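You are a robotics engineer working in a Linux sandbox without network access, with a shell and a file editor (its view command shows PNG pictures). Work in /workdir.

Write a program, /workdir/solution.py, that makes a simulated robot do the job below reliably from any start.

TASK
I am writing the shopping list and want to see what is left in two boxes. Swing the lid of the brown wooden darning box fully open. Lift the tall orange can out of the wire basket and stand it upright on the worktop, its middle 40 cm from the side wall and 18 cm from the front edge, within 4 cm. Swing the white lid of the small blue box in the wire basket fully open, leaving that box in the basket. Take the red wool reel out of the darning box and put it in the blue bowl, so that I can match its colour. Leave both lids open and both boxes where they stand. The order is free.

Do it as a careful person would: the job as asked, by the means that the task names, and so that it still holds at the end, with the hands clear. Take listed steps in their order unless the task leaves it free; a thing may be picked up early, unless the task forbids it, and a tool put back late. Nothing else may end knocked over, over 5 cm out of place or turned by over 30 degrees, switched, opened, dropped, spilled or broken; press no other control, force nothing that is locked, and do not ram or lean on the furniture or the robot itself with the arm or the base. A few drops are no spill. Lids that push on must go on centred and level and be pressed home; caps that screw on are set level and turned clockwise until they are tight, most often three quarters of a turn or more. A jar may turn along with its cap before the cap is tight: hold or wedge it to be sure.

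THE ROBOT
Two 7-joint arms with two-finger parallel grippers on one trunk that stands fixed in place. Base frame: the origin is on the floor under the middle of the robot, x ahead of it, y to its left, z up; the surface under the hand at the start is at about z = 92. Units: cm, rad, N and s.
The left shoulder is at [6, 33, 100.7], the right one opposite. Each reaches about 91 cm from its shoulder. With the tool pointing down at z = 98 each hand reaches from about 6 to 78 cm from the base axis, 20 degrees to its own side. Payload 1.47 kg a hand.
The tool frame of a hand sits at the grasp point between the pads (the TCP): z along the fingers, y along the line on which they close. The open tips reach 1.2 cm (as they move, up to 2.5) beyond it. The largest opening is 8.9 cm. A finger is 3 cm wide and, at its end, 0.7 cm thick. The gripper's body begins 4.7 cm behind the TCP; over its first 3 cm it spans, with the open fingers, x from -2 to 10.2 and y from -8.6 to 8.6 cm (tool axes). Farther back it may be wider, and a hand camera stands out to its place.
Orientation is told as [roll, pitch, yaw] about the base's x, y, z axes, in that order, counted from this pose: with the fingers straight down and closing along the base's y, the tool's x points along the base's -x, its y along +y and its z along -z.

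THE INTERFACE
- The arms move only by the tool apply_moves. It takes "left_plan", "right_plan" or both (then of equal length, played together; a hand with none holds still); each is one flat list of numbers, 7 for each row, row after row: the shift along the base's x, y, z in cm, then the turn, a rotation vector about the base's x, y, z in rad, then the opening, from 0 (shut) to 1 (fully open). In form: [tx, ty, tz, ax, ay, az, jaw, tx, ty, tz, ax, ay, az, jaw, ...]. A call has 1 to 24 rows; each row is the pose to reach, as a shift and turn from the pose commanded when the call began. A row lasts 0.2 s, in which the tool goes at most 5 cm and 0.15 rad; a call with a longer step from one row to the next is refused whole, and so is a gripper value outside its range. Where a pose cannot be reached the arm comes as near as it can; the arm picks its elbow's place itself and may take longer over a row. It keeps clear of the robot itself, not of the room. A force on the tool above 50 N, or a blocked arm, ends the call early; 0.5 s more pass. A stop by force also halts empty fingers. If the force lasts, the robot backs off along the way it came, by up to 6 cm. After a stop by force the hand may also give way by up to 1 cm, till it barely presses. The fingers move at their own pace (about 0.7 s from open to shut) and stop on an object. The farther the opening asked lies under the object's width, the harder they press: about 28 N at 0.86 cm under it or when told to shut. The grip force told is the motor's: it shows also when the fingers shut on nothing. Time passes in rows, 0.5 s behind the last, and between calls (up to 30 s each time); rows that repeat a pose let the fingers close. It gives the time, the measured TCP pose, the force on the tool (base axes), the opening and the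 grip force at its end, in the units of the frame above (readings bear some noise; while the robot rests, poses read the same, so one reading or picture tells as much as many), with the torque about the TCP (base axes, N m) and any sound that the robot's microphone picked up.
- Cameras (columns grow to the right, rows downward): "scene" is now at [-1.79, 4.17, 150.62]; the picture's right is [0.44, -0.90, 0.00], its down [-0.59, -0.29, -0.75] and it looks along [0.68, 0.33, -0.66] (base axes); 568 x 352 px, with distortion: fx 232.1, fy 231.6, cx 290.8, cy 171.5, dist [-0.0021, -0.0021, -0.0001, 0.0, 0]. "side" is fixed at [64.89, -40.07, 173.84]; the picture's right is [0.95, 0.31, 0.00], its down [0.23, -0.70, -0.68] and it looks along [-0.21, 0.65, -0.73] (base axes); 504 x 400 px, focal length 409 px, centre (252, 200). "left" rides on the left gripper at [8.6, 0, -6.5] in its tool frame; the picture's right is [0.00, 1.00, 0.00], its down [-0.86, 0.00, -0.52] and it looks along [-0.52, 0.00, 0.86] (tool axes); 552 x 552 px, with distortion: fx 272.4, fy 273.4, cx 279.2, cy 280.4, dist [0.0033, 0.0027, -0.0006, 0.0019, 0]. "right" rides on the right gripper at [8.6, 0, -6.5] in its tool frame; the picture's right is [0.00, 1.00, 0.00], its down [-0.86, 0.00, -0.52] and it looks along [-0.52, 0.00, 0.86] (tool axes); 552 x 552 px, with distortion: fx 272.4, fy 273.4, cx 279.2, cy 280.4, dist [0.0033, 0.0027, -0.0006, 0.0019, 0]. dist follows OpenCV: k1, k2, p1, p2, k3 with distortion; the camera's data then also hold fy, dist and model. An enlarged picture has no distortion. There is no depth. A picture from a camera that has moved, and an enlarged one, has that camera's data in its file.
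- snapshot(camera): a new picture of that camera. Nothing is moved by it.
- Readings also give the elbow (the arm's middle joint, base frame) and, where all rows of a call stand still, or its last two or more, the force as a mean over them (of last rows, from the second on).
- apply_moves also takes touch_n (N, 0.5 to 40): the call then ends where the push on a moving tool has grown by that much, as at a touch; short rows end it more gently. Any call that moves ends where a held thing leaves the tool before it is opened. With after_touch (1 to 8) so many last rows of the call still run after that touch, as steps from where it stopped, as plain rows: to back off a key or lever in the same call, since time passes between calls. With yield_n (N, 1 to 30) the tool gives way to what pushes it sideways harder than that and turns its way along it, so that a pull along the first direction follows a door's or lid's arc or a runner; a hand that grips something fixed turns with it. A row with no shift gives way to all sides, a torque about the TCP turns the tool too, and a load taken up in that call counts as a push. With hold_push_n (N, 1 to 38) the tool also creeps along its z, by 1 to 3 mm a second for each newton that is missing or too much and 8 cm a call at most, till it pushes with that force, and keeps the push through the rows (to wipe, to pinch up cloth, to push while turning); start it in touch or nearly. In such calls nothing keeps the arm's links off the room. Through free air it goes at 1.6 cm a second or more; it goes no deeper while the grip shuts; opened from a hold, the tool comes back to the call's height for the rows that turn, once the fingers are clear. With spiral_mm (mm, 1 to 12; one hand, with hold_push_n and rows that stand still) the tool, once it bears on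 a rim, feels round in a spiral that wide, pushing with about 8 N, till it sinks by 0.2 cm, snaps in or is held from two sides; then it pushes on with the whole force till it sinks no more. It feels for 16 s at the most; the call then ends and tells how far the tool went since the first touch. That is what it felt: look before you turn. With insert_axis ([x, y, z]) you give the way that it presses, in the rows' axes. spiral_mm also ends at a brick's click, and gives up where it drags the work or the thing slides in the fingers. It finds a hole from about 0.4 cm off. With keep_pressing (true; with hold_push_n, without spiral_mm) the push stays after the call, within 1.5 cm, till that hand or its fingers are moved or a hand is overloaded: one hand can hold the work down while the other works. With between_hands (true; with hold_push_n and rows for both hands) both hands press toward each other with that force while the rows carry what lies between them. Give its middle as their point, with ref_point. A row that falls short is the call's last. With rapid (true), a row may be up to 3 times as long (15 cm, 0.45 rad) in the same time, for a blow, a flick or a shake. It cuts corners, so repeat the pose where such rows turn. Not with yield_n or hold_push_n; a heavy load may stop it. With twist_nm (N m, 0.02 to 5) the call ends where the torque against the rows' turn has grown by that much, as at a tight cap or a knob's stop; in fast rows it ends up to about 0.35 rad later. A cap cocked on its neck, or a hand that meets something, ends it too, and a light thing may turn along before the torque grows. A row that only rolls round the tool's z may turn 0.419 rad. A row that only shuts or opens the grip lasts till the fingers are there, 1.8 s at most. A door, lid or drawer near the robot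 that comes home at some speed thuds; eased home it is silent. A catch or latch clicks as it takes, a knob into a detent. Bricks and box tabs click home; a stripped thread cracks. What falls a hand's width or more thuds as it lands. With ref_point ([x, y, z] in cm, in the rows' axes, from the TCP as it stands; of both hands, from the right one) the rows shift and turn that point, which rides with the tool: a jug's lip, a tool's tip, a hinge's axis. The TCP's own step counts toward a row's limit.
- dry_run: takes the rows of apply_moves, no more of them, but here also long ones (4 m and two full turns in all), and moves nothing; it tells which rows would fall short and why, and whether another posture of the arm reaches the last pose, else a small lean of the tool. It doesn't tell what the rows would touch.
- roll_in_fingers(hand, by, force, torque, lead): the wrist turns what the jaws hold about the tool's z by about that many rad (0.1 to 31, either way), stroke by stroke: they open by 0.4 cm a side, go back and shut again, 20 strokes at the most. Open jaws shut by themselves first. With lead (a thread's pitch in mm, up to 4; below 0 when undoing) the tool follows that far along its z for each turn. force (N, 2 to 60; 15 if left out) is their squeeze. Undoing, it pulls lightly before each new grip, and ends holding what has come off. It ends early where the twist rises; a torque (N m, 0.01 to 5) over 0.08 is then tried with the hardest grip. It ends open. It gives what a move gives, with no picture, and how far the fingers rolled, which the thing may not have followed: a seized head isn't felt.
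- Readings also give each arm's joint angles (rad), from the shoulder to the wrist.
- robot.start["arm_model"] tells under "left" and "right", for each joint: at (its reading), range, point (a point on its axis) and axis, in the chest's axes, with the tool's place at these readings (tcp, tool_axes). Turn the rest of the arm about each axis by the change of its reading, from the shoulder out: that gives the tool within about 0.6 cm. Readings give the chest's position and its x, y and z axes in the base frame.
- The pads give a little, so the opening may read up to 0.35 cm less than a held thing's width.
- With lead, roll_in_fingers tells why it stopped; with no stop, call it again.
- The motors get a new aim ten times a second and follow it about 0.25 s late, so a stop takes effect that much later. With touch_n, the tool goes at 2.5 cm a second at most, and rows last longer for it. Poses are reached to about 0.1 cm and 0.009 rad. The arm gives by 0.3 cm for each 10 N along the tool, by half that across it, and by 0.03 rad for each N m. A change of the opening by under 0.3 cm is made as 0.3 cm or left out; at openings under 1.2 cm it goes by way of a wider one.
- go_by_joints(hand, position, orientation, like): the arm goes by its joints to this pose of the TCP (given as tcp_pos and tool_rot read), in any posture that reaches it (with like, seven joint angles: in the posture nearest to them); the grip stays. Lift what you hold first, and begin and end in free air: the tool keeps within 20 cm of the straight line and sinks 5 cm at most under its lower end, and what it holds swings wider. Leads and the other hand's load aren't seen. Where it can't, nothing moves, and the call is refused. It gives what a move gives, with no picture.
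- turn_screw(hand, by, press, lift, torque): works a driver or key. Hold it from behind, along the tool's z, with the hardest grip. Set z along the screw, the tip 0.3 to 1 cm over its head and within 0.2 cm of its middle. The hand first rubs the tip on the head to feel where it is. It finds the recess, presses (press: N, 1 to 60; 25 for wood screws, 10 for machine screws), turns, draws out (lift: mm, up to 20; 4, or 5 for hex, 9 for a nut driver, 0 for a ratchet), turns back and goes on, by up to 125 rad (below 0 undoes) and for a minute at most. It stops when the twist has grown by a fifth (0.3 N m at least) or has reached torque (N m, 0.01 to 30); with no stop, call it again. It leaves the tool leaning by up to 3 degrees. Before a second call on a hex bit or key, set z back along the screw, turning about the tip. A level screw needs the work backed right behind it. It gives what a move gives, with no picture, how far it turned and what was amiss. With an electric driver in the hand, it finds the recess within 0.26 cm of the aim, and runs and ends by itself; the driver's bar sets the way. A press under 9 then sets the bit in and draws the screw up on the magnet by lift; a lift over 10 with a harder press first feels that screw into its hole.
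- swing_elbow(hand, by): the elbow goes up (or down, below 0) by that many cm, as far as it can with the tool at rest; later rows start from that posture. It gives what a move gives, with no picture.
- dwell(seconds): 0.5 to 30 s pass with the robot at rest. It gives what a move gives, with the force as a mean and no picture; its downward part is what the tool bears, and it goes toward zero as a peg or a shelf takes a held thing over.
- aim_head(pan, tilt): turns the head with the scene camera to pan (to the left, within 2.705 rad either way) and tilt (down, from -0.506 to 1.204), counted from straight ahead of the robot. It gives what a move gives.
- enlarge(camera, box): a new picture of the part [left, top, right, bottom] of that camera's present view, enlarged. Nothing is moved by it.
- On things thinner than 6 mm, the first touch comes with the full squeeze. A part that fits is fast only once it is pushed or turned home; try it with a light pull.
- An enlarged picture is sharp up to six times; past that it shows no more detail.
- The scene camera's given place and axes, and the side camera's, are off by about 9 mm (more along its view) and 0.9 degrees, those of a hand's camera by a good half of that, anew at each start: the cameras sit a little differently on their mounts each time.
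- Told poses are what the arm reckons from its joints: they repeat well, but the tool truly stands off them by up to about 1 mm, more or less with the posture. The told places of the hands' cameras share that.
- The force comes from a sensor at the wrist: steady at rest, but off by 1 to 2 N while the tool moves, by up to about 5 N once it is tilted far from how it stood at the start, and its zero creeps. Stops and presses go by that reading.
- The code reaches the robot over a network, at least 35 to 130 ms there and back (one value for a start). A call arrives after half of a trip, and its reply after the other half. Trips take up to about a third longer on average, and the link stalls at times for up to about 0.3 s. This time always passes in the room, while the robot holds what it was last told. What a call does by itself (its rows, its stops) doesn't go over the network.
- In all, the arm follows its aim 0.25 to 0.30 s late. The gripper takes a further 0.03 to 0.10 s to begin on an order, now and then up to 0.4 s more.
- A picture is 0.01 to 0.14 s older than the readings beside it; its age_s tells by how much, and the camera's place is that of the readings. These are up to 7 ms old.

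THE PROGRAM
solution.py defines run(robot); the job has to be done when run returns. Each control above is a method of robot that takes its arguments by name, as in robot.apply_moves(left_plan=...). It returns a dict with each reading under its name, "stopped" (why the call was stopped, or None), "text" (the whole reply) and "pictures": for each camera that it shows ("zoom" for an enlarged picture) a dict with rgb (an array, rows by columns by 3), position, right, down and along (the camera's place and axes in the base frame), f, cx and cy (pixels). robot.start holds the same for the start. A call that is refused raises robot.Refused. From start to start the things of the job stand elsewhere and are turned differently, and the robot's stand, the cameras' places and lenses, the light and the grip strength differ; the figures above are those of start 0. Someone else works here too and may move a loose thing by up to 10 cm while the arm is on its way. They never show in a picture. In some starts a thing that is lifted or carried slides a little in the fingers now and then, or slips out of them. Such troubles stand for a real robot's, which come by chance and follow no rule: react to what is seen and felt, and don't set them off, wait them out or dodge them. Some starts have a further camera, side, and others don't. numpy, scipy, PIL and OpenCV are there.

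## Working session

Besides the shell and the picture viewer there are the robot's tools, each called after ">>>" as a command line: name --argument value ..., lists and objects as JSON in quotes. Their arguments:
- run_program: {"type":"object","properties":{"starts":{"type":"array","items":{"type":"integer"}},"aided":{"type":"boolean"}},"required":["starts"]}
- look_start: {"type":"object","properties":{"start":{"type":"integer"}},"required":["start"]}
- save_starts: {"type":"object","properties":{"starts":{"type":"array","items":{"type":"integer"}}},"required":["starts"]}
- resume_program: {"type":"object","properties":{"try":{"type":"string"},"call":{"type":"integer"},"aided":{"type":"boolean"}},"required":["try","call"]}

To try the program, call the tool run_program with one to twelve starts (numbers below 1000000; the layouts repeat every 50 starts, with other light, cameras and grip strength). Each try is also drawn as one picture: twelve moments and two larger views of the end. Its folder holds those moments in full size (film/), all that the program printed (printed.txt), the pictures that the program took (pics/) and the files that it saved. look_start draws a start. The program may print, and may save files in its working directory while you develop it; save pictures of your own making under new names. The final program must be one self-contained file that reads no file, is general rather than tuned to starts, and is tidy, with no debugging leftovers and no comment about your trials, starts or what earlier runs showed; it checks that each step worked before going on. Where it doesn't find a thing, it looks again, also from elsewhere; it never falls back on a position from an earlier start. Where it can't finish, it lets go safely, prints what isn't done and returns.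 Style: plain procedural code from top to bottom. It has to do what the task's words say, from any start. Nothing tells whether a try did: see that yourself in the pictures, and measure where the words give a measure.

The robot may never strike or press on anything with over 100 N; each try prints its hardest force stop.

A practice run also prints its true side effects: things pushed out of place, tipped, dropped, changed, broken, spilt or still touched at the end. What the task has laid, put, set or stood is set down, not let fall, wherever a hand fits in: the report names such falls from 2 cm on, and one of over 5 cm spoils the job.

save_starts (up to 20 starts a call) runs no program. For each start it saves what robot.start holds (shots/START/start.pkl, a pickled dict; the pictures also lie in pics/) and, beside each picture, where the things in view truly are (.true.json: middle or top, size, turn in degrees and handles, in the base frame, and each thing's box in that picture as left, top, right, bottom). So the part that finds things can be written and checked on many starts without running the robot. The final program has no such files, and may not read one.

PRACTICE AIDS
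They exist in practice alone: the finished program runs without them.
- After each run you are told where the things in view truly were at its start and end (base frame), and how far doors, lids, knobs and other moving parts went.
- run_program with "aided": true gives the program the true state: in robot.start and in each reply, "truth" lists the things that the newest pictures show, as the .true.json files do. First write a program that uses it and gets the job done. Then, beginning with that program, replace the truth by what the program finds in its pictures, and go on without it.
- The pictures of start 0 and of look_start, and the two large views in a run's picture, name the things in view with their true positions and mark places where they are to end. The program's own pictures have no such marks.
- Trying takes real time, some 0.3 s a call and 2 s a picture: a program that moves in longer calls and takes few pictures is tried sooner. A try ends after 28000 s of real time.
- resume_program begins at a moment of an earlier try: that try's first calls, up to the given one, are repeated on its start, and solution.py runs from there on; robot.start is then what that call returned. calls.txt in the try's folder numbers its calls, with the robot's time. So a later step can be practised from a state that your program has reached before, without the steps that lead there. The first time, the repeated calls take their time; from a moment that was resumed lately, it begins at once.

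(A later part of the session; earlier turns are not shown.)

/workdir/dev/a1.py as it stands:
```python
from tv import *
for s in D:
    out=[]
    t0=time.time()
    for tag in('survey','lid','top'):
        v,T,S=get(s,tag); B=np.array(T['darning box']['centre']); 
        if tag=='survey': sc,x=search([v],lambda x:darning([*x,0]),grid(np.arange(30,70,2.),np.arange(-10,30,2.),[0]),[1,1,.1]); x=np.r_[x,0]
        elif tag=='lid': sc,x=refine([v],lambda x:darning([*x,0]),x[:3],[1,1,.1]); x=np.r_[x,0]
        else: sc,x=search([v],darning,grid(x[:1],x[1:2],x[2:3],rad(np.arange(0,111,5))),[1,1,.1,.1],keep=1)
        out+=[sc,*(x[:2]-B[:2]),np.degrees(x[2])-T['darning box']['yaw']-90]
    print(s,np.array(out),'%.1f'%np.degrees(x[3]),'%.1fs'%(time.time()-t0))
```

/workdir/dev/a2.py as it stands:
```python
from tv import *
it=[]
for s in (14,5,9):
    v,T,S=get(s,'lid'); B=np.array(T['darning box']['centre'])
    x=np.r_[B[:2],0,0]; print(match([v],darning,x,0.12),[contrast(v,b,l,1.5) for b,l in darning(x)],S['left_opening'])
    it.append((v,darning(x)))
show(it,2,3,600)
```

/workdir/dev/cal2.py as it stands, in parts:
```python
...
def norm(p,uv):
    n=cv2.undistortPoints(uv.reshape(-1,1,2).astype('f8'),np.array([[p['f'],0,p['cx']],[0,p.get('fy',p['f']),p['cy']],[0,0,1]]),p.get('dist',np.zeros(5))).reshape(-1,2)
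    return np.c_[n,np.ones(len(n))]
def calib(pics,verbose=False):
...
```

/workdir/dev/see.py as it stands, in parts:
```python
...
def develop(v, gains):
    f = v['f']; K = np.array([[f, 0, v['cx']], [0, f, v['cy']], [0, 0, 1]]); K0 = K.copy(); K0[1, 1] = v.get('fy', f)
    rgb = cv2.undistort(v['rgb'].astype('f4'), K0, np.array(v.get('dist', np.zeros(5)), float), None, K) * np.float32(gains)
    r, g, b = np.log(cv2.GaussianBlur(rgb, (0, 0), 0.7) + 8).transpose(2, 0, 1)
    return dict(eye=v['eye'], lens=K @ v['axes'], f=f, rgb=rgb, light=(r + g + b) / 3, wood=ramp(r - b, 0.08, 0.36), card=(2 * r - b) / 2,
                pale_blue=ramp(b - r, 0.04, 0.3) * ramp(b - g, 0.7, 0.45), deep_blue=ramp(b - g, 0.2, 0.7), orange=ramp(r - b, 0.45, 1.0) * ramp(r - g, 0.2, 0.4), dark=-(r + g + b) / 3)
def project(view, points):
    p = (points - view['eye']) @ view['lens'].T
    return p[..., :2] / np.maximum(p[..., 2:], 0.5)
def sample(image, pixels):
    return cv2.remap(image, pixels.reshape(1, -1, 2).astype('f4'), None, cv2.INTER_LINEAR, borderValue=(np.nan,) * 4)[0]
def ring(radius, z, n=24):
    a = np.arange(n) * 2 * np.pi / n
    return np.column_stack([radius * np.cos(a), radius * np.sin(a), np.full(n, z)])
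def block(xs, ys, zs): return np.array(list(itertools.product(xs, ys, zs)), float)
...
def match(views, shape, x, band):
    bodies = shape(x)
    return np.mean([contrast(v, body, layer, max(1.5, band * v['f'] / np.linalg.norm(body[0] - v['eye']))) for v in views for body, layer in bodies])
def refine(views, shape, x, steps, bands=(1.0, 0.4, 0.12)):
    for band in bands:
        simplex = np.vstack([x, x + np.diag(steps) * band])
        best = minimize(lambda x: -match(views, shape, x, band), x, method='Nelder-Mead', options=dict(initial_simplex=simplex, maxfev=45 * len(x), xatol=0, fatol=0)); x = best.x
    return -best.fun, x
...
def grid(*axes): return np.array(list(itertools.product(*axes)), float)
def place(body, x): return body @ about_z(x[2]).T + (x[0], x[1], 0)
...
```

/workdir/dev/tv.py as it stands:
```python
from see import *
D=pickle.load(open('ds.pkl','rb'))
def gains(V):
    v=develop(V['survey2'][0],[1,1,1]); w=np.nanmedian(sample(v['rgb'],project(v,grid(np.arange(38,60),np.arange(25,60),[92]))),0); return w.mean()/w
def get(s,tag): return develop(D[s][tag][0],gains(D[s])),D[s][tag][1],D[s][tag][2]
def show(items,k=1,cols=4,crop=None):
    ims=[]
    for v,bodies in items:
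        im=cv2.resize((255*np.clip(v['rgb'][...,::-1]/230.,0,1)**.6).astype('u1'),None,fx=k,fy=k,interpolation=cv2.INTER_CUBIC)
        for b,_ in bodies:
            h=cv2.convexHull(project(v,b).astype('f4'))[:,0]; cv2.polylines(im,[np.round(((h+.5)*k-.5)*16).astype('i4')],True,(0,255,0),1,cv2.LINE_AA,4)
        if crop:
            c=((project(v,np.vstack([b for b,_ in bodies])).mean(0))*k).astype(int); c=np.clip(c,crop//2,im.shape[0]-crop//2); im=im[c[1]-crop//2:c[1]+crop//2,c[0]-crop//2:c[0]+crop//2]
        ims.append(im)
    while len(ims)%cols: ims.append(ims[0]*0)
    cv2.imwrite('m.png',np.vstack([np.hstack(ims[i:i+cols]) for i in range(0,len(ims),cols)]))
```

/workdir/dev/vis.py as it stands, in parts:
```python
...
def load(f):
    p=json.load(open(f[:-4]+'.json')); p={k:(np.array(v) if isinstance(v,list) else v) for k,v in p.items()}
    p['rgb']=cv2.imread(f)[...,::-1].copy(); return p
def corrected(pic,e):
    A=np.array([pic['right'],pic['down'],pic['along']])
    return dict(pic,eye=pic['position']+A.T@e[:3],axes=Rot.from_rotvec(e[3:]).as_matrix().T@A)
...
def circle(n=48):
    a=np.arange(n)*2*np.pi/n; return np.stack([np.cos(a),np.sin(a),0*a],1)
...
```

```bash
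cd /workdir/dev; cat > cal3.py <<'E'
from see import *
from scipy.optimize import least_squares
SEG=np.load('seg2.npy')
CP=np.array([8.63,0,-6.43]); CA=np.array([[0,1,0],[-0.856,0,-0.517],[-0.517,0,0.856]]); CA/=np.linalg.norm(CA,axis=1)[:,None]
def straighten(p):
    f=p['f']; K=np.array([[f,0,p['cx']],[0,f,p['cy']],[0,0,1]]); K0=K.copy(); K0[1,1]=p.get('fy',f)
    return cv2.undistort(p['rgb'].astype('f4'),K0,np.array(p.get('dist',np.zeros(5)),float),None,K),K
def calibrate(pics,SEG=SEG,full=False):
    grey=cv2.GaussianBlur(np.max([straighten(p)[0].mean(2) for p in pics],0),(0,0),0.7); K=straighten(pics[0])[1]
    points=np.linspace(SEG[:,0],SEG[:,1],8,axis=1)
    def pixels(e): return project(dict(eye=CP+CA.T@e[:3],lens=K@Rot.from_rotvec(e[3:]).as_matrix().T@CA),points)
    uv=pixels(np.zeros(6)); d=uv[:,-1:]-uv[:,:1]; out=d[...,::-1]*(1,-1)/np.linalg.norm(d,axis=2,keepdims=True)
    def step(uv,k): return np.nan_to_num(sample(grey,uv+k*out)-sample(grey,uv-k*out))
    guesses=grid(*[np.arange(-1.4,1.41,0.14)]*2,np.arange(-1.2,1.21,.3),[0],[0],[0])
    e=max(guesses,key=lambda e:np.tanh(step(pixels(e),3.5)/40).sum())
    usual=np.array([.3,.3,.3,.005,.005,.005])
    for reach in (5,3,2):
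        uv=pixels(e); o=np.arange(-reach,reach+.01,.25)[:,None]
        g=np.clip([step(uv+k*out,1.0) for k in o],0,None); w=g*np.exp(-.5*(o-o[g.argmax(0),0])**2)+1e-9
        seen=uv+((w*o).sum(0)/w.sum(0)).reshape(-1,8,1)*out; trust=np.clip(g.max(0)/20,0,1)
        r=least_squares(lambda e:np.r_[((pixels(e)-seen)*out).sum(2).ravel()*trust/.6,e/usual],e,loss='cauchy',f_scale=2,x_scale=usual); e=r.x
    return (e,r.fun[:80].reshape(10,8)*.6,trust.reshape(10,8),grey,pixels(e)) if full else e
if __name__=='__main__':
    import glob
    ims=[];R=[]
    for s in (10,11,12,13,14,3,30,4,46,5,7,9):
        L={t:p for t,p,T,S in pickle.load(open(f'/workdir/runs/015_start{s}/log.pkl','rb'))}
        t0=time.time(); e,r,w,g,uv=calibrate([L[t] for t in('survey2','survey','lid')],full=True)
        e2=calibrate([L[t] for t in('obl','can','cotton','placed','over')]); k=[1,1,1,57.3,57.3,57.3]
        print(s,e*k,e2*k,'%.2f %.2f %.1fs'%(np.median(abs(r)),w.mean(),time.time()-t0)); R.append(r.mean(1))
        im=cv2.cvtColor((255*np.clip(g/255,0,1)**.6).astype('u1'),8)
        for a in uv.reshape(-1,2): cv2.circle(im,tuple(np.round(a).astype(int)),1,(0,0,255),-1)
        ims.append(im[300:])
    print(np.array(R).mean(0),np.array(R).std(0))
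    cv2.imwrite('m.png',np.vstack([np.hstack(ims[i:i+3]) for i in range(0,12,3)]))
E
python cal3.py
```

```text
10 [ 0.54  0.14 -1.09 -0.04 -0.05 -0.34] [ 0.54  0.15 -1.11 -0.01 -0.05 -0.33] 0.05 1.00 0.4s
11 [ 0.5  -0.59  0.61 -0.28  0.15  0.18] [ 0.51 -0.6   0.62 -0.34  0.09  0.2 ] 0.09 0.98 0.4s
12 [ 0.33 -0.02 -0.58  0.19  0.18 -0.14] [ 0.33 -0.02 -0.61  0.22  0.24 -0.1 ] 0.17 1.00 0.4s
13 [ 0.17 -0.09  0.24  0.08 -0.01  0.42] [ 0.17 -0.11  0.24  0.   -0.05  0.4 ] 0.12 0.99 0.4s
14 [ 0.23 -0.19  1.38 -0.34  0.06 -0.01] [ 0.21 -0.21  1.36 -0.38  0.17 -0.04] 0.10 0.98 0.4s
3 [-0.03  0.06 -0.23 -0.05 -0.02  0.34] [-0.    0.09 -0.25  0.06 -0.11  0.41] 0.14 1.00 0.4s
30 [ 0.3   0.04 -0.34 -0.09 -0.21  0.07] [ 0.32  0.06 -0.35 -0.01 -0.3   0.12] 0.18 0.99 0.4s
4 [ 0.22  0.2   0.69 -0.04 -0.08 -0.22] [ 0.22  0.2   0.68 -0.03 -0.08 -0.18] 0.12 1.00 0.4s
46 [ 0.53 -0.05 -0.17  0.12  0.31  0.39] [ 0.53 -0.05 -0.17  0.12  0.34  0.36] 0.09 0.99 0.4s
5 [ 0.31 -0.29  0.63 -0.34  0.01  0.02] [ 0.29 -0.29  0.57 -0.26  0.16  0.04] 0.12 1.00 0.4s
7 [ 0.21  0.13  0.05  0.08 -0.27 -0.07] [ 0.18  0.11  0.02 -0.02 -0.13 -0.04] 0.19 1.00 0.4s
9 [ 0.19 -0.09  0.51 -0.12 -0.41  0.43] [ 0.18 -0.09  0.51 -0.09 -0.38  0.42] 0.14 0.99 0.4s
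[ 0.09  0.03  0.03  0.06 -0.03 -0.07 -0.07  0.03  0.04  0.1 ] [0.13 0.09 0.07 0.25 0.09 0.15 0.09 0.11 0.2  0.13]
```

View /workdir/dev/m.png

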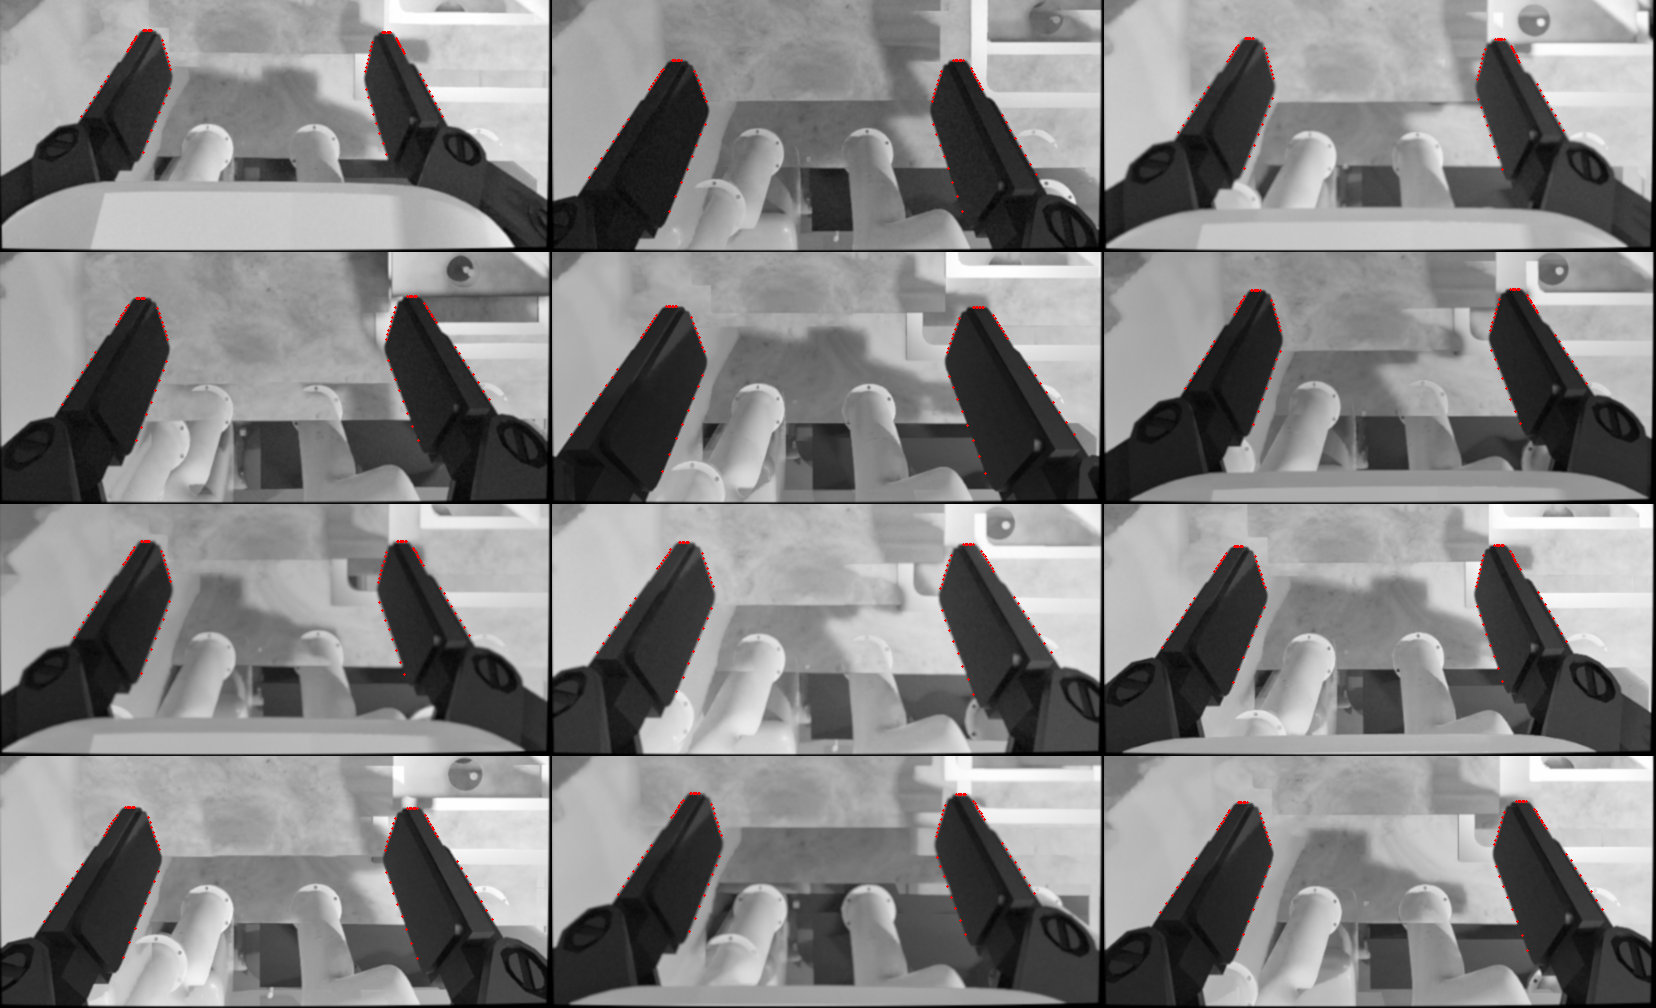

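```bash
cd /workdir/dev; sed -i 's/np.arange(-1.2,1.21,.3)/np.arange(-2.1,2.11,.3)/; s/usual=np.array(\[.3,.3,.3,/usual=np.array([.4,.4,.7,/' cal3.py; cat > ds.py <<'E'
from vis import *
import cal3,glob,os
D={}
for d in sorted(glob.glob('/workdir/runs/015_*')):
    n=os.path.basename(d); L=pickle.load(open(d+'/log.pkl','rb'))
    e=cal3.calibrate([p for t,p,T,S in L if t in('survey2','survey','lid')])
    D[int(n.split('start')[1])]={k:(corrected(p,e),{t['name']:t for t in T if 'reel' not in t['name']}|{'reels':[t for t in T if 'reel' in t['name']]},S) for k,p,T,S in L}
pickle.dump(D,open('ds.pkl','wb'))
E
python ds.py; python a1.py; python a2.py
```

```text
10 [ 0.51  0.17  0.16 -0.22  0.49  0.21  0.05 -0.19  0.45  0.27  0.15 -0.31] 102.6 0.6s
11 [ 0.48  0.3  -0.02 -0.36  0.37  0.39  0.04 -1.04  0.43  0.29  0.08 -0.12] 103.8 0.5s
12 [ 0.41 -0.16  0.49  0.22  0.41 -0.    0.25 -0.18  0.38 -0.06  0.43 -0.32] 103.9 0.5s
13 [ 0.38 -0.23  0.52 -0.44  0.48 -0.05  0.45 -0.56  0.41 -0.17  0.43 -0.52] 103.8 0.5s
14 [ 0.48  0.13  0.36  0.04  0.45  0.22  0.32 -0.22  0.48  0.23  0.26 -0.34] 103.9 0.5s
3 [ 0.43  0.1   0.1  -0.18  0.44  0.22  0.07 -0.26  0.42  0.29  0.05  0.03] 103.2 0.5s
30 [ 0.4   0.02 -0.   -0.33  0.45  0.22  0.09 -0.12  0.42  0.22  0.2  -0.01] 103.0 0.5s
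4 [ 0.39 -0.09  0.51 -0.36  0.44  0.11  0.38 -0.2   0.44  0.1   0.32 -0.31] 103.8 0.5s
46 [ 0.55  0.03  0.14 -0.14  0.49  0.22  0.19 -0.37  0.47  0.18  0.19 -0.28] 103.4 0.5s
5 [ 0.54  0.19  0.06  0.    0.43  0.27  0.01 -0.58  0.48  0.16 -0.07 -0.51] 104.1 0.5s
7 [ 0.56 -0.1   0.11 -0.22  0.47 -0.05  0.11 -0.22  0.42 -0.07  0.01  0.25] 104.0 0.5s
9 [ 0.43  0.17  0.05 -0.28  0.45  0.3   0.19 -0.26  0.47  0.28  0.07 -0.25] 103.3 0.6s
0.22620252 [np.float32(0.13012601), np.float32(0.322279)] 8.88
0.22124262 [np.float32(0.069416426), np.float32(0.3730688)] 8.89
0.20843928 [np.float32(0.10711036), np.float32(0.3097682)] 8.88
```

View /workdir/dev/m.png

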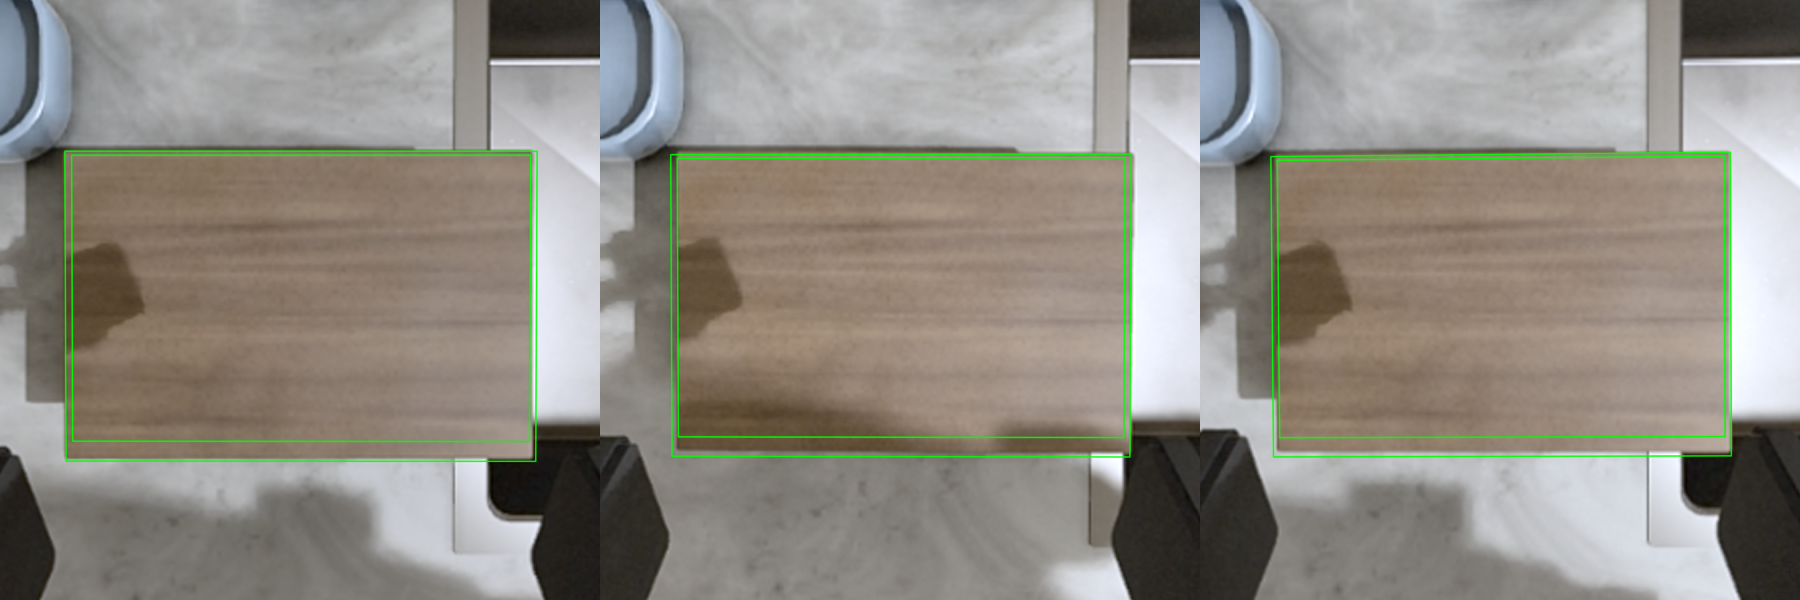

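```bash
cd /workdir/dev; cat > a4.py <<'E'
from vis import *
import cal2,cal3
k=np.array([1,1,1,57.3,57.3,57.3]); R={}
for s in (10,11,12,13,14,3,30,4,46,5,7,9):
    L={t:p for t,p,T,S in pickle.load(open(f'/workdir/runs/015_start{s}/log.pkl','rb'))}
    ef=cal3.calibrate([L[t] for t in('survey2','survey','lid')])
    es=cal2.calib([p for t,p in L.items() if t in('survey2','survey','top','obl','over','bowl','placed','can','can2','canplaced','cotton','end')])
    print(s,ef*k,(es-ef)*k); R[s]=(ef,es)
d=np.array([b-a for a,b in R.values()])*k; print(np.median(d,0),d.std(0)); pickle.dump(R,open('cal3.pkl','wb'))
E
time python a4.py
```

```text
10 [ 0.55  0.14 -1.09 -0.01 -0.07 -0.34] [-0.05 -0.02  0.   -0.39 -0.01 -0.07]
11 [ 0.5  -0.6   0.62 -0.33  0.14  0.19] [-0.03 -0.12  0.06 -0.51  0.01 -0.14]
12 [ 0.33 -0.02 -0.58  0.17  0.21 -0.14] [-0.09 -0.   -0.02  0.19  0.23 -0.08]
13 [ 0.17 -0.1   0.25  0.05 -0.02  0.42] [-0.19  0.    0.19  0.33  0.44 -0.37]
14 [ 0.23 -0.19  1.38 -0.34  0.06 -0.01] [-0.07 -0.   -0.02  0.    0.12 -0.08]
3 [-0.03  0.06 -0.23 -0.05 -0.02  0.35] [ 0.07 -0.1   0.08 -0.05 -0.15 -0.09]
30 [ 0.29  0.05 -0.35 -0.06 -0.2   0.07] [ 0.05 -0.    0.   -0.11 -0.24 -0.05]
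4 [ 0.22  0.19  0.69 -0.06 -0.09 -0.21] [-0.01 -0.04  0.06  0.13  0.15 -0.15]
46 [ 0.54 -0.05 -0.17  0.12  0.29  0.39] [ 0.05 -0.05 -0.   -0.1  -0.05 -0.11]
5 [ 0.32 -0.3   0.63 -0.37  0.    0.03] [ 0.04 -0.13  0.13 -0.35  0.06 -0.17]
7 [ 0.21  0.13  0.05  0.08 -0.26 -0.07] [-0.05 -0.03  0.04 -0.04 -0.04 -0.08]
9 [ 0.2  -0.09  0.51 -0.12 -0.43  0.44] [ 0.03 -0.15  0.06 -0.23 -0.2  -0.07]
[-0.02 -0.03  0.05 -0.07  0.   -0.08] [0.07 0.05 0.06 0.24 0.18 0.08]
real	0m50.298s
user	1m21.650s
sys	0m1.869s
```

```bash
cd /workdir/dev; cat > a5.py <<'E'
from tv import *
import vis
R=pickle.load(open('cal3.pkl','rb'))
def lidfree(x): return [(place(block((-8.3,7.5+x[4]),(-12,12),(99,99.8+x[3])),x),'wood')]
def reel(x): return [(ring(2.39,94.1,16)+(x[0],x[1],0),'card')]
A=[]
for s in D:
    out=[]
    for e in R[s]:
        _,T,S=D[s]['lid']; v=develop(vis.corrected(D[s]['lid'][0],e),gains(D[s])); B=np.array(T['darning box']['centre'])
        sc,x=refine([v],lidfree,np.r_[B[:2],0,0,0],[1,1,.1,1,1],(.4,.12,.12)); out+=[sc,*(x[:2]-B[:2]),np.degrees(x[2]),x[3],x[4]]
        _,T,S=D[s]['over']; v=develop(vis.corrected(D[s]['over'][0],e),gains(D[s]))
        c=np.array([t['centre'][:2] for t in T['reels'] if t['centre'][1]<B[1]]); out+=list(np.mean([refine([v],reel,a,[1,1],(.3,.1))[1]-a for a in c],0))
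    print(s,np.round(out,2)); A.append(out)
print(np.round(np.mean(A,0),2));print(np.round(np.std(A,0),2))
E
python a5.py
```

```text
10 [ 0.76  0.13  0.03 -0.28 -0.43  0.04 -0.08 -0.05  0.77 -0.07  0.08 -0.21 -0.44  0.04 -0.13  0.09]
11 [ 0.73  0.18  0.04 -0.1  -0.16  0.28  0.04 -0.1   0.73  0.02  0.08  0.04 -0.2   0.28  0.   -0.02]
12 [ 0.63 -0.24  0.3  -0.54 -0.36  0.23 -0.07  0.1   0.63 -0.14  0.24 -0.4  -0.34  0.23 -0.02  0.04]
13 [ 0.77 -0.23  0.36 -0.36 -0.38  0.17 -0.2   0.13  0.78 -0.05  0.29 -0.04 -0.58  0.15 -0.15  0.07]
14 [ 0.75  0.16  0.28 -0.03 -0.13 -0.02  0.08  0.17  0.75  0.16  0.29  0.07 -0.12 -0.01  0.11  0.2 ]
3 [ 0.71  0.13  0.01 -0.13 -0.23  0.03  0.07  0.01  0.7   0.2   0.04  0.   -0.31  0.04  0.1  -0.06]
30 [ 0.67  0.17  0.15 -0.02 -0.26 -0.05 -0.06  0.01  0.67  0.12  0.26  0.01 -0.26 -0.05 -0.05  0.08]
4 [ 0.69  0.02  0.29 -0.19 -0.26  0.04  0.03  0.07  0.69  0.13  0.21 -0.01 -0.32  0.02  0.03 -0.02]
46 [ 0.78  0.14  0.08 -0.4  -0.36  0.01  0.01  0.03  0.78  0.13  0.05 -0.29 -0.35  0.03 -0.01  0.01]
5 [ 0.76  0.14 -0.06 -0.46 -0.23  0.14  0.15 -0.13  0.77  0.08 -0.15 -0.28 -0.37  0.15  0.06 -0.18]
7 [ 0.73 -0.07  0.01 -0.09 -0.33 -0.02 -0.13 -0.08  0.73 -0.07  0.08 -0.02 -0.37 -0.02 -0.08 -0.04]
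9 [ 0.72  0.22  0.07 -0.27 -0.3   0.01  0.05 -0.    0.72  0.23  0.15 -0.15 -0.37  0.03  0.12 -0.02]
[ 0.72  0.06  0.13 -0.24 -0.29  0.07 -0.01  0.01  0.73  0.06  0.13 -0.11 -0.33  0.07 -0.    0.01]
[0.04 0.15 0.14 0.17 0.09 0.1  0.1  0.09 0.04 0.12 0.12 0.15 0.11 0.1  0.09 0.09]
```

```bash
cd /workdir/dev; cat > a6.py <<'E'
from tv import *
ims=[]
for s in (13,11,3,10,14,9):
    v,T,S=get(s,'obl_z'); im=cv2.GaussianBlur(v['rgb'],(0,0),1.2); ims.append((255*np.clip(im[...,::-1]/60,0,1)**.7).astype('u1'))
cv2.imwrite('m.png',np.vstack([np.hstack(ims[:3]),np.hstack(ims[3:])]))
E
python a6.py
```

```text
(no output)
```

View /workdir/dev/m.png

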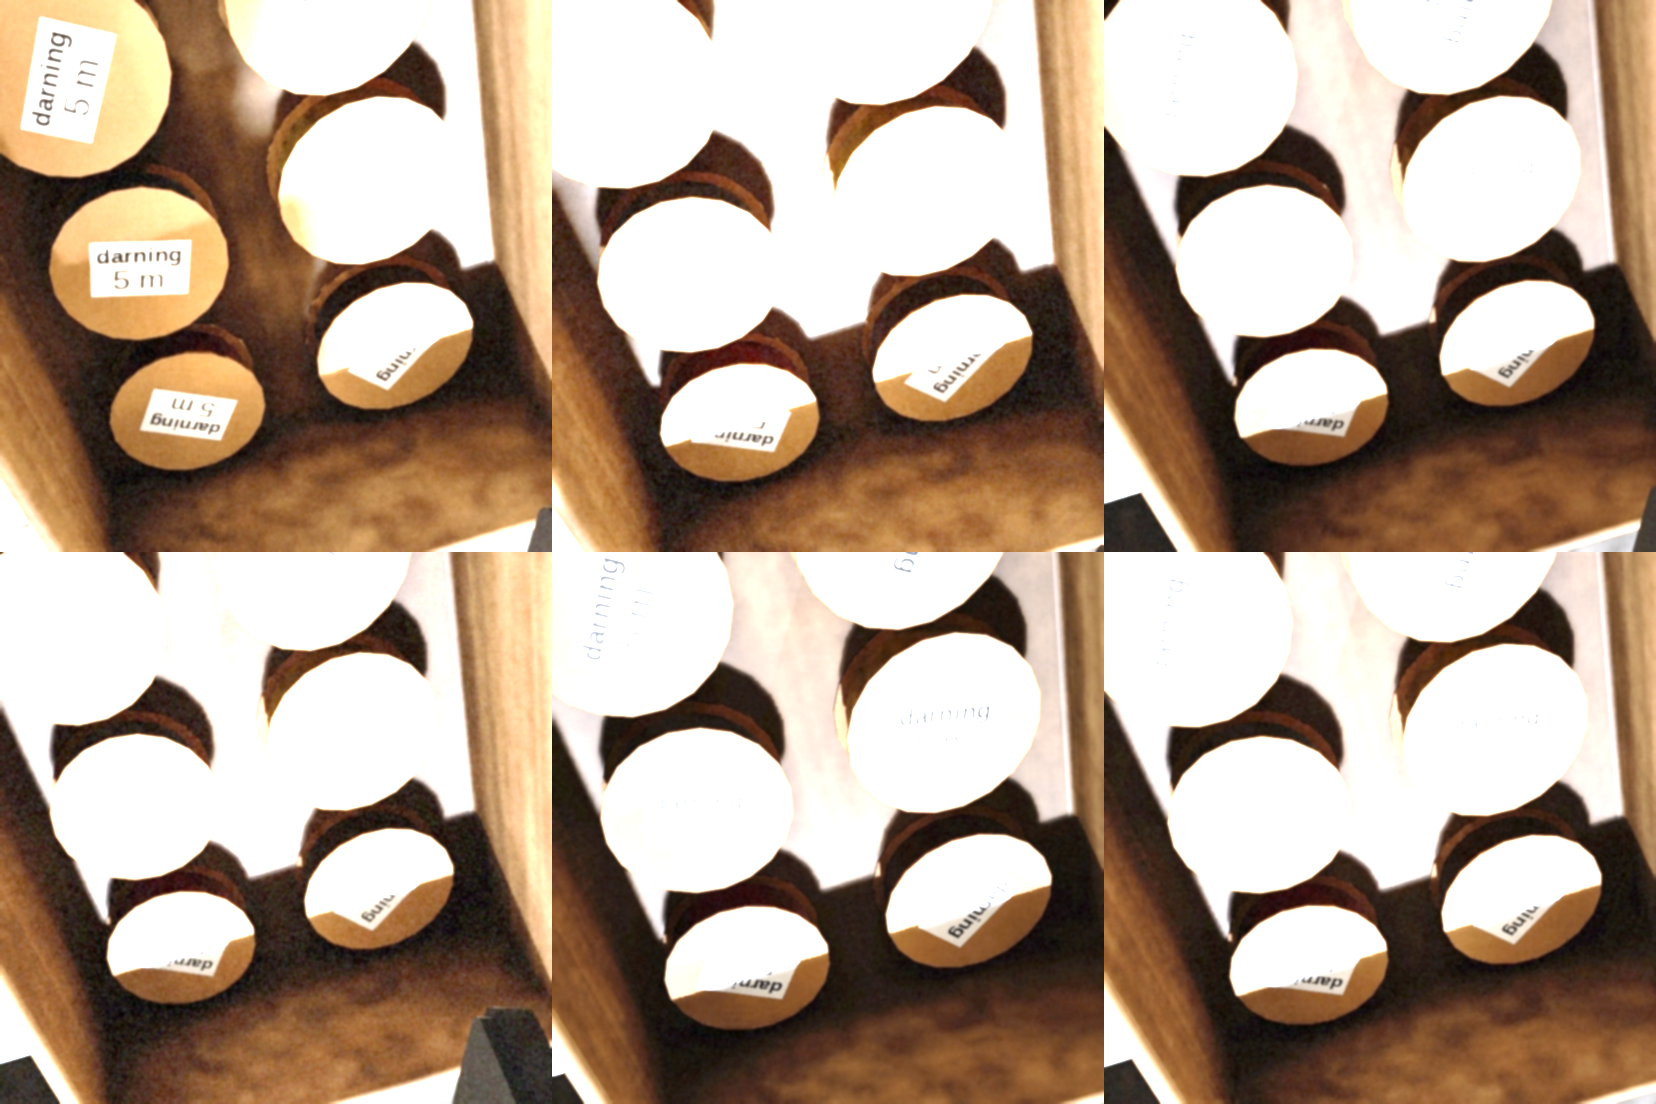

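```bash
cd /workdir/dev; cat >> see.py <<'E'
def shut_darning(x): return [(place(np.vstack([block((-7.5, 7.5), (-12, 12), (92, 99)), block((-8.3, 7.5), (-12, 12), (99, 99.55))]), x), 'wood')]
def reel_top(x, floor=92.5): return [(ring(2.39, floor + 1.6, 16) + (x[0], x[1], 0), 'card')]
def find_discs(view, guesses, floor, least):
    shape = lambda x: reel_top(x, floor)
    scores = np.array([match([view], shape, x, 0.4) for x in guesses]); found = []
    while scores.max() > least / 2 and len(found) < 12:
        score, x = refine([view], shape, guesses[scores.argmax()], [1, 1], (0.3, 0.12))
        scores[scores.argmax()] = -1
        if score > least and all(np.linalg.norm(x - o[1:]) > 4 for o in found):
            found.append(np.r_[score, x]); scores[np.linalg.norm(guesses - x, axis=1) < 4] = -1
    return np.array(found)
def wool(view, reel, reels, box):
    pts = np.vstack([ring(2.2, z, 72) for z in np.arange(92.85, 93.8, 0.1)]); ray = view['eye'] - pts - (*reel, 0); ray /= ray[:, 2:]
    pts += (*reel, 0)
    over = (pts + ray * (94.1 - pts[:, 2:]))[:, :2]; rim = place(pts + ray * (99 - pts[:, 2:]) - (box[0], box[1], 0), (0, 0, -box[2]))
    clear = (np.linalg.norm(over[:, None] - reels, axis=2).min(1) > 2.39 + 0.2) & (np.abs(rim[:, :2]) < (6.8, 11.3)).all(1) & (((pts[:, :2] - reel) * ray[:, :2]).sum(1) > 0)
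    if clear.sum() < 10: return np.zeros(3), 0
    return np.nanmedian(sample(cv2.GaussianBlur(view['rgb'], (0, 0), 1), project(view, pts[clear])), 0), clear.sum()
E
cat > a7.py <<'E'
from tv import *
np.set_printoptions(precision=2,suppress=True,linewidth=200)
for s in D:
    t0=time.time()
    v,T,S=get(s,'top'); B=np.array(T['darning box']['centre']); c=np.array([t['centre'][:2] for t in T['reels']]); c=c[np.argsort(c[:,1]+0.2*c[:,0])]
    out=[]
    for tag in('top','top_z','over','over_z','over2','over2_z'):
        v,T,S=get(s,tag); cc=np.array([t['centre'][:2] for t in T['reels']]); F=find_discs(v,grid(np.arange(-4.8,4.9,.6),np.arange(-9.3,9.4,.6))+B[:2],92.5,0.2)
        d=F[:,None,1:]-cc; i=np.linalg.norm(d,axis=2).argmin(1); e=d[np.arange(len(F)),i]; ok=np.linalg.norm(e,axis=1)<1
        out.append('%d/%d %.2f %s %.2f %s'%(ok.sum(),len(F),F[ok,0].min(),e[ok].mean(0),np.abs(e[ok]-e[ok].mean(0)).max(),F[~ok,0] if (~ok).any() else ''))
    print(s,' | '.join(out),'%.1f'%(time.time()-t0))
    v,T,S=get(s,'obl_z'); F=np.array([refine([v],reel_top,a,[1,1],(.3,.1))[1] for a in c[:4]]); F=np.vstack([F,c[4:]])
    print('    ',*['%s%d'%(np.round(w,1),n) for w,n in [wool(v,a,F,[B[0],B[1],0]) for a in F[:4]]])
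    v,T,S=get(s,'over')
    print('    ',*['%s%d'%(np.round(w,1),n) for w,n in [wool(v,a,c,[B[0],B[1],0]) for a in c[4:]]])
E
python a7.py 2>&1 | grep -v Warn
```

```text
10 8/8 0.52 [ 0.15 -0.02] 0.09  | 8/8 0.64 [ 0.11 -0.07] 0.08  | 8/8 0.33 [-0.07 -0.14] 0.15  | 6/6 0.33 [-0.09 -0.11] 0.11  | 8/8 0.33 [-0.05 -0.12] 0.13  | 6/6 0.30 [-0.06 -0.12] 0.12  1.3
     [6.6 2.2 1.8]157 [5.  2.8 2. ]177 [5.6 3.5 2.4]72 [17.3  8.2  3. ]48
     [65.8 51.9 40.9]30 [66.  59.1 43.6]58 [33.7 29.1 28. ]138 [26.9 31.  41.3]150
11 8/8 0.51 [0.29 0.04] 0.12  | 8/8 0.58 [ 0.25 -0.04] 0.09  | 8/8 0.33 [ 0.08 -0.16] 0.12  | 5/5 0.35 [ 0.04 -0.15] 0.08  | 8/8 0.31 [ 0.1  -0.15] 0.10  | 5/5 0.34 [ 0.07 -0.15] 0.07  1.3
     [11.2  2.7  2. ]161 [6.9 3.5 2. ]189 [7.6 4.  3. ]73 [25.5 12.7  3.1]51
     [28.6 21.1 14.5]54 [27.2 28.9 19.1]58 [55.3 54.6 54.5]162 [12.  15.3 28.4]174
12 8/8 0.37 [-0.14  0.14] 0.12  | 8/8 0.53 [-0.15  0.14] 0.07  | 8/8 0.28 [-0.09  0.08] 0.12  | 6/6 0.26 [-0.1   0.09] 0.10  | 8/8 0.30 [-0.12  0.09] 0.12  | 6/6 0.26 [-0.12  0.1 ] 0.10  1.5
     [8.7 2.1 1.5]171 [6.1 2.8 1.8]186 [6.4 3.7 2. ]80 [16.2  6.3  2. ]70
     [45.6 36.2 28.5]33 [61.7 59.3 44.7]58 [30.8 29.  27.3]140 [23.7 23.1 26. ]153
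13 8/8 0.65 [-0.2  0.3] 0.11  | 8/8 0.68 [-0.23  0.26] 0.11  | 8/8 0.32 [-0.18  0.08] 0.15  | 6/6 0.29 [-0.22  0.07] 0.17  | 8/8 0.33 [-0.21  0.08] 0.14  | 6/6 0.29 [-0.25  0.06] 0.16  1.4
     [3.9 1.6 1.4]159 [5.2 3.  2. ]185 [3.4 2.3 1.6]54 [22.  10.8  3.2]52
     [1.3 0.7 0.6]35 [24.8 24.1 14. ]63 [5.4 4.4 4.1]146 [6.2 4.9 7.7]161
14 8/8 0.56 [0.07 0.16] 0.06  | 8/8 0.65 [0.03 0.11] 0.05  | 8/8 0.32 [0.08 0.15] 0.11  | 5/5 0.39 [0.06 0.13] 0.06  | 8/8 0.31 [0.09 0.14] 0.12  | 5/5 0.38 [0.08 0.12] 0.06  1.3
     [4.7 1.1 1.1]173 [3.3 1.8 1.2]188 [3.8 2.6 1.6]75 [11.6  5.   2. ]50
     [24.2 20.2 17.1]48 [57.1 48.2 36.8]71 [58.7 52.1 45.8]158 [14.8 18.5 32.4]174
3 8/8 0.53 [ 0.13 -0.02] 0.09  | 8/8 0.64 [ 0.09 -0.08] 0.08  | 8/8 0.26 [ 0.07 -0.03] 0.07  | 6/6 0.30 [ 0.05 -0.05] 0.06  | 8/8 0.26 [ 0.07 -0.04] 0.08  | 6/6 0.31 [ 0.02 -0.05] 0.07  1.4
     [4.6 1.2 1. ]168 [3.5 1.9 1.1]187 [3.8 2.3 1.5]80 [10.3  4.4  1.6]73
     [23.9 18.9 14.8]31 [40.5 38.6 29.5]45 [16.4 15.1 15.7]140 [ 9.7 13.  25.6]152
30 8/8 0.41 [ 0.04 -0.  ] 0.16  | 8/8 0.55 [ 0.01 -0.05] 0.06  | 8/8 0.28 [-0.07 -0.04] 0.13  | 6/6 0.29 [-0.09 -0.03] 0.09  | 8/8 0.29 [-0.07 -0.05] 0.14  | 6/6 0.28 [-0.09 -0.03] 0.09  1.4
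     [4.2 1.2 1. ]165 [3.2 1.8 1.1]185 [3.7 2.  1.4]77 [11.2  4.4  1.8]45
     [40.1 31.8 24.5]33 [40.7 37.6 27.9]47 [21.5 19.4 18.5]140 [12.6 11.1 16.5]153
4 8/8 0.44 [0.02 0.19] 0.10  | 8/8 0.56 [-0.01  0.15] 0.06  | 8/8 0.32 [0.05 0.07] 0.17  | 6/6 0.22 [0.03 0.05] 0.10  | 8/8 0.30 [0.06 0.08] 0.19  | 6/6 0.21 [0.04 0.06] 0.10  1.5
     [10.8  2.5  1.7]170 [6.9 3.5 2.1]185 [8.2 4.4 2.9]73 [21.1  9.6  2.9]51
     [44.7 36.4 30.6]34 [81.7 70.  56.5]54 [70.5 68.1 68.2]144 [29.3 34.4 52.2]161
46 8/8 0.59 [0.08 0.07] 0.10  | 8/8 0.67 [0.04 0.03] 0.09  | 8/8 0.33 [ 0.04 -0.03] 0.11  | 6/6 0.24 [-0.02 -0.03] 0.12  | 8/8 0.34 [ 0.01 -0.03] 0.11  | 6/6 0.22 [-0.01 -0.04] 0.12  1.4
     [6.9 2.1 1.5]166 [4.7 2.6 1.5]184 [5.6 3.4 2.2]79 [15.7  6.6  2.1]64
     [32.1 26.2 24.6]37 [36.8 41.5 32.6]65 [46.3 45.7 47.6]144 [18.1 24.4 37.6]162
5 8/8 0.57 [ 0.18 -0.12] 0.09  | 8/8 0.65 [ 0.14 -0.17] 0.08  | 8/8 0.32 [ 0.17 -0.17] 0.11  | 6/6 0.22 [ 0.13 -0.17] 0.08  | 8/8 0.32 [ 0.15 -0.17] 0.09  | 6/6 0.22 [ 0.12 -0.2 ] 0.08  1.2
     [8.9 2.3 1.8]170 [6.3 3.3 2.1]192 [6.9 4.3 3.1]86 [19.5  9.1  3.3]86
     [58.9 48.5 39.4]49 [50.1 52.  41. ]56 [69.3 68.4 67.3]153 [21.1 27.9 44.6]170
7 8/8 0.42 [ 0.   -0.11] 0.13  | 8/8 0.57 [-0.05 -0.17] 0.07  | 8/8 0.28 [-0.13 -0.16] 0.14  | 6/6 0.30 [-0.14 -0.14] 0.11  | 8/8 0.27 [-0.11 -0.2 ] 0.15  | 6/6 0.28 [-0.12 -0.19] 0.10  1.2
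     [8.3 2.1 1.4]161 [5.6 3.  1.8]181 [6.2 3.7 2.4]74 [18.3  8.9  2.7]61
     [73.  57.3 44.6]37 [54.6 46.7 33.6]53 [58.4 54.  47.2]144 [30.4 29.9 40.7]162
9 8/8 0.55 [ 0.16 -0.04] 0.07  | 8/8 0.64 [ 0.13 -0.09] 0.06  | 8/8 0.31 [ 0.05 -0.04] 0.10  | 6/6 0.29 [ 0.03 -0.04] 0.07  | 8/8 0.33 [ 0.09 -0.06] 0.11  | 6/6 0.27 [ 0.07 -0.05] 0.09  1.3
     [5.5 1.4 1.2]167 [4.  2.2 1.3]188 [4.4 2.8 2. ]80 [12.4  5.3  1.9]57
     [33.  25.9 20.8]40 [46.9 46.1 36.4]53 [40.  37.7 37.2]148 [14.9 19.7 32.9]165
```

```bash
cd /workdir/dev; cat > pl.py <<'E'
from tv import *
W=5.5
def aim(z, x):
    z = np.array(z, float); z /= np.linalg.norm(z)
    x = np.array(x, float); x = x - z * (x @ z); x /= np.linalg.norm(x)
    return np.column_stack([x, np.cross(z, x), z])
TIP=np.array([(x,s*(W/2+o),-d) for s in(-1,1) for x in(-1.5,-.7,0,.7,1.5) for o,d in((0,0),(0.7,0),(1.35,1))])
KN=np.array([(x*h,s*(W/2+o),-d) for s in(-1,1) for x in(-1,1) for o,d,h in((1.35,1,1.5),(1.35,4.2,1.5),(2.2,5,1.5),(2.5,5.3,1.2),(2.8,5.55,1),(3.1,5.8,1),(3.4,6.1,1),(3.7,6.4,1),(4.8,7.4,1))])
def clear(R,tip,O):
    T=TIP@R.T+tip; K=KN@R.T+tip
    wall=np.maximum((np.array([7,11.5])-np.abs(K[...,:2])).min(-1),K[...,2]-99)
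    nb=np.maximum(np.linalg.norm(T[...,None,:2]-O,axis=-1).min(-1)-2.39,np.where(T[...,2]>94.2,9,-9))
    return np.array([wall[:18].min(),wall[18:].min(),nb[:15].min(),nb[15:].min()])
RR = aim((-0.08, -0.067, -1), (0.64, -0.77, 0))
if __name__=='__main__':
  for s in D:
    v,T,S=D[s]['over2']; B=np.array(T['darning box']['centre'])[:2]; c=np.array([t['centre'][:2] for t in T['reels']])-B; c=c[np.argsort(c[:,1]+0.4*c[:,0])]
    i=np.linalg.norm(c-[-2,-7.6],axis=1).argmin(); O=np.delete(c,i,0)
    T2=D[s]['lifted'][1]; B2=np.array(T2['darning box']['centre'])[:2]; c2=np.array([t['centre'][:2] for t in T2['reels']])-B2
    print(s,c[i],O[:2].ravel(),clear(RR,np.r_[c[i],93]-0.4*RR[:,0],O),'box',B2-B,'nb',[np.round(c2[np.linalg.norm(c2-o,axis=1).argmin()]-o,1).tolist() for o in O[:2]],D[s]['lifted'][2]['left_opening'])
E
python pl.py; python clear2.py
```

```text
10 [-2.  -7.6] [ 3.1 -8.5 -3.2 -2.9] [2.25 0.24 0.18 3.03] box [0. 0.] nb [[0.0, 0.0], [0.0, 0.0]] 4.88
11 [-1.9 -7.5] [ 3.2 -8.5 -3.1 -2.9] [2.15 0.34 0.12 2.94] box [0. 0.] nb [[0.0, 0.0], [0.0, 0.0]] 4.87
12 [-1.8 -7.5] [ 3.1 -8.5 -3.2 -2.8] [2.05 0.34 0.34 2.95] box [0. 0.] nb [[0.0, 0.0], [0.0, 0.0]] 4.87
13 [-2.  -7.6] [ 3.1 -8.5 -3.1 -2.9] [2.25 0.24 0.1  3.07] box [0. 0.] nb [[0.0, 0.0], [-0.1, 0.0]] 4.88
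14 [-1.9 -7.6] [ 3.1 -8.5 -3.1 -2.8] [2.15 0.24 0.24 3.12] box [0. 0.] nb [[0.0, 0.0], [0.0, 0.0]] 4.87
3 [-2.2 -7.7] [ 3.2 -8.5 -3.1 -2.9] [2.45 0.1  0.   3.24] box [0. 0.] nb [[0.0, 0.0], [-0.1, 0.0]] 4.87
30 [-2.1 -7.7] [ 3.1 -8.5 -3.2 -2.9] [2.35 0.14 0.16 3.16] box [0. 0.] nb [[0.0, 0.0], [0.0, 0.0]] 4.88
4 [-1.8 -7.5] [ 3.1 -8.5 -3.2 -2.8] [2.05 0.34 0.34 2.95] box [0. 0.] nb [[0.0, 0.0], [0.0, 0.0]] 4.81
46 [-2.  -7.6] [ 3.1 -8.5 -3.2 -2.9] [2.25 0.24 0.18 3.03] box [0. 0.] nb [[0.0, 0.0], [0.0, 0.0]] 4.88
5 [-2.1 -7.7] [ 3.1 -8.5 -3.2 -2.9] [2.35 0.14 0.16 3.16] box [0. 0.] nb [[0.0, 0.0], [0.0, 0.0]] 4.91
7 [-1.9 -7.5] [ 3.1 -8.5 -3.2 -2.9] [2.15 0.34 0.2  2.9 ] box [0. 0.] nb [[0.0, 0.0], [0.0, 0.0]] 4.88
9 [-2.  -7.6] [ 3.1 -8.5 -3.2 -2.9] [2.25 0.24 0.18 3.03] box [0. 0.] nb [[0.0, 0.0], [0.0, 0.0]] 4.87
bite 0.7 push 0
[[ 0.28 -1.8  -7.4  40.    4.    0.4   0.31  0.28  0.76  0.64 -0.07]
 [ 0.24 -2.   -7.6  36.    6.    0.4   0.28  0.24  0.8   0.58 -0.1 ]
 [ 0.23 -1.8  -7.6  40.    6.    0.4   0.23  0.36  0.76  0.64 -0.1 ]]
bite 0.7 push 0.4
[[ 0.4  -1.4  -7.   40.    2.    0.4   0.4   0.45  0.77  0.64 -0.03]
 [ 0.4  -1.6  -7.   40.    2.    0.4   0.4   0.48  0.77  0.64 -0.03]
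 [ 0.39 -1.6  -7.2  40.    2.    0.4   0.39  0.43  0.77  0.64 -0.03]]
bite 0.85 push 0
[[ 0.28 -1.8  -7.4  40.    4.    0.4   0.31  0.28  0.76  0.64 -0.07]
 [ 0.24 -2.   -7.6  36.    6.    0.4   0.28  0.24  0.8   0.58 -0.1 ]
 [ 0.23 -1.8  -7.6  40.    6.    0.4   0.23  0.36  0.76  0.64 -0.1 ]]
bite 0.85 push 0.4
[[ 0.32 -2.2  -7.2  40.    6.    0.    0.32  0.42  0.76  0.64 -0.1 ]
 [ 0.31 -2.   -7.2  40.    6.    0.    0.32  0.31  0.76  0.64 -0.1 ]
 [ 0.28 -2.   -7.4  36.    6.    0.4   0.28  0.35  0.8   0.58 -0.1 ]]
bite 1.2 push 0
[[ 0.27 -1.8  -7.4  40.    6.    0.4   0.29  0.27  0.76  0.64 -0.1 ]
 [ 0.23 -1.8  -7.6  40.    6.    0.4   0.23  0.36  0.76  0.64 -0.1 ]
 [ 0.23 -1.6  -7.6  40.    6.    0.4   0.23  0.24  0.76  0.64 -0.1 ]]
bite 1.2 push 0.4
[[ 0.28 -2.2  -7.2  40.    6.    0.    0.28  0.42  0.76  0.64 -0.1 ]
 [ 0.28 -2.   -7.2  40.    6.    0.    0.28  0.31  0.76  0.64 -0.1 ]
 [ 0.27 -1.8  -7.4  40.    6.    0.4   0.29  0.27  0.76  0.64 -0.1 ]]
```

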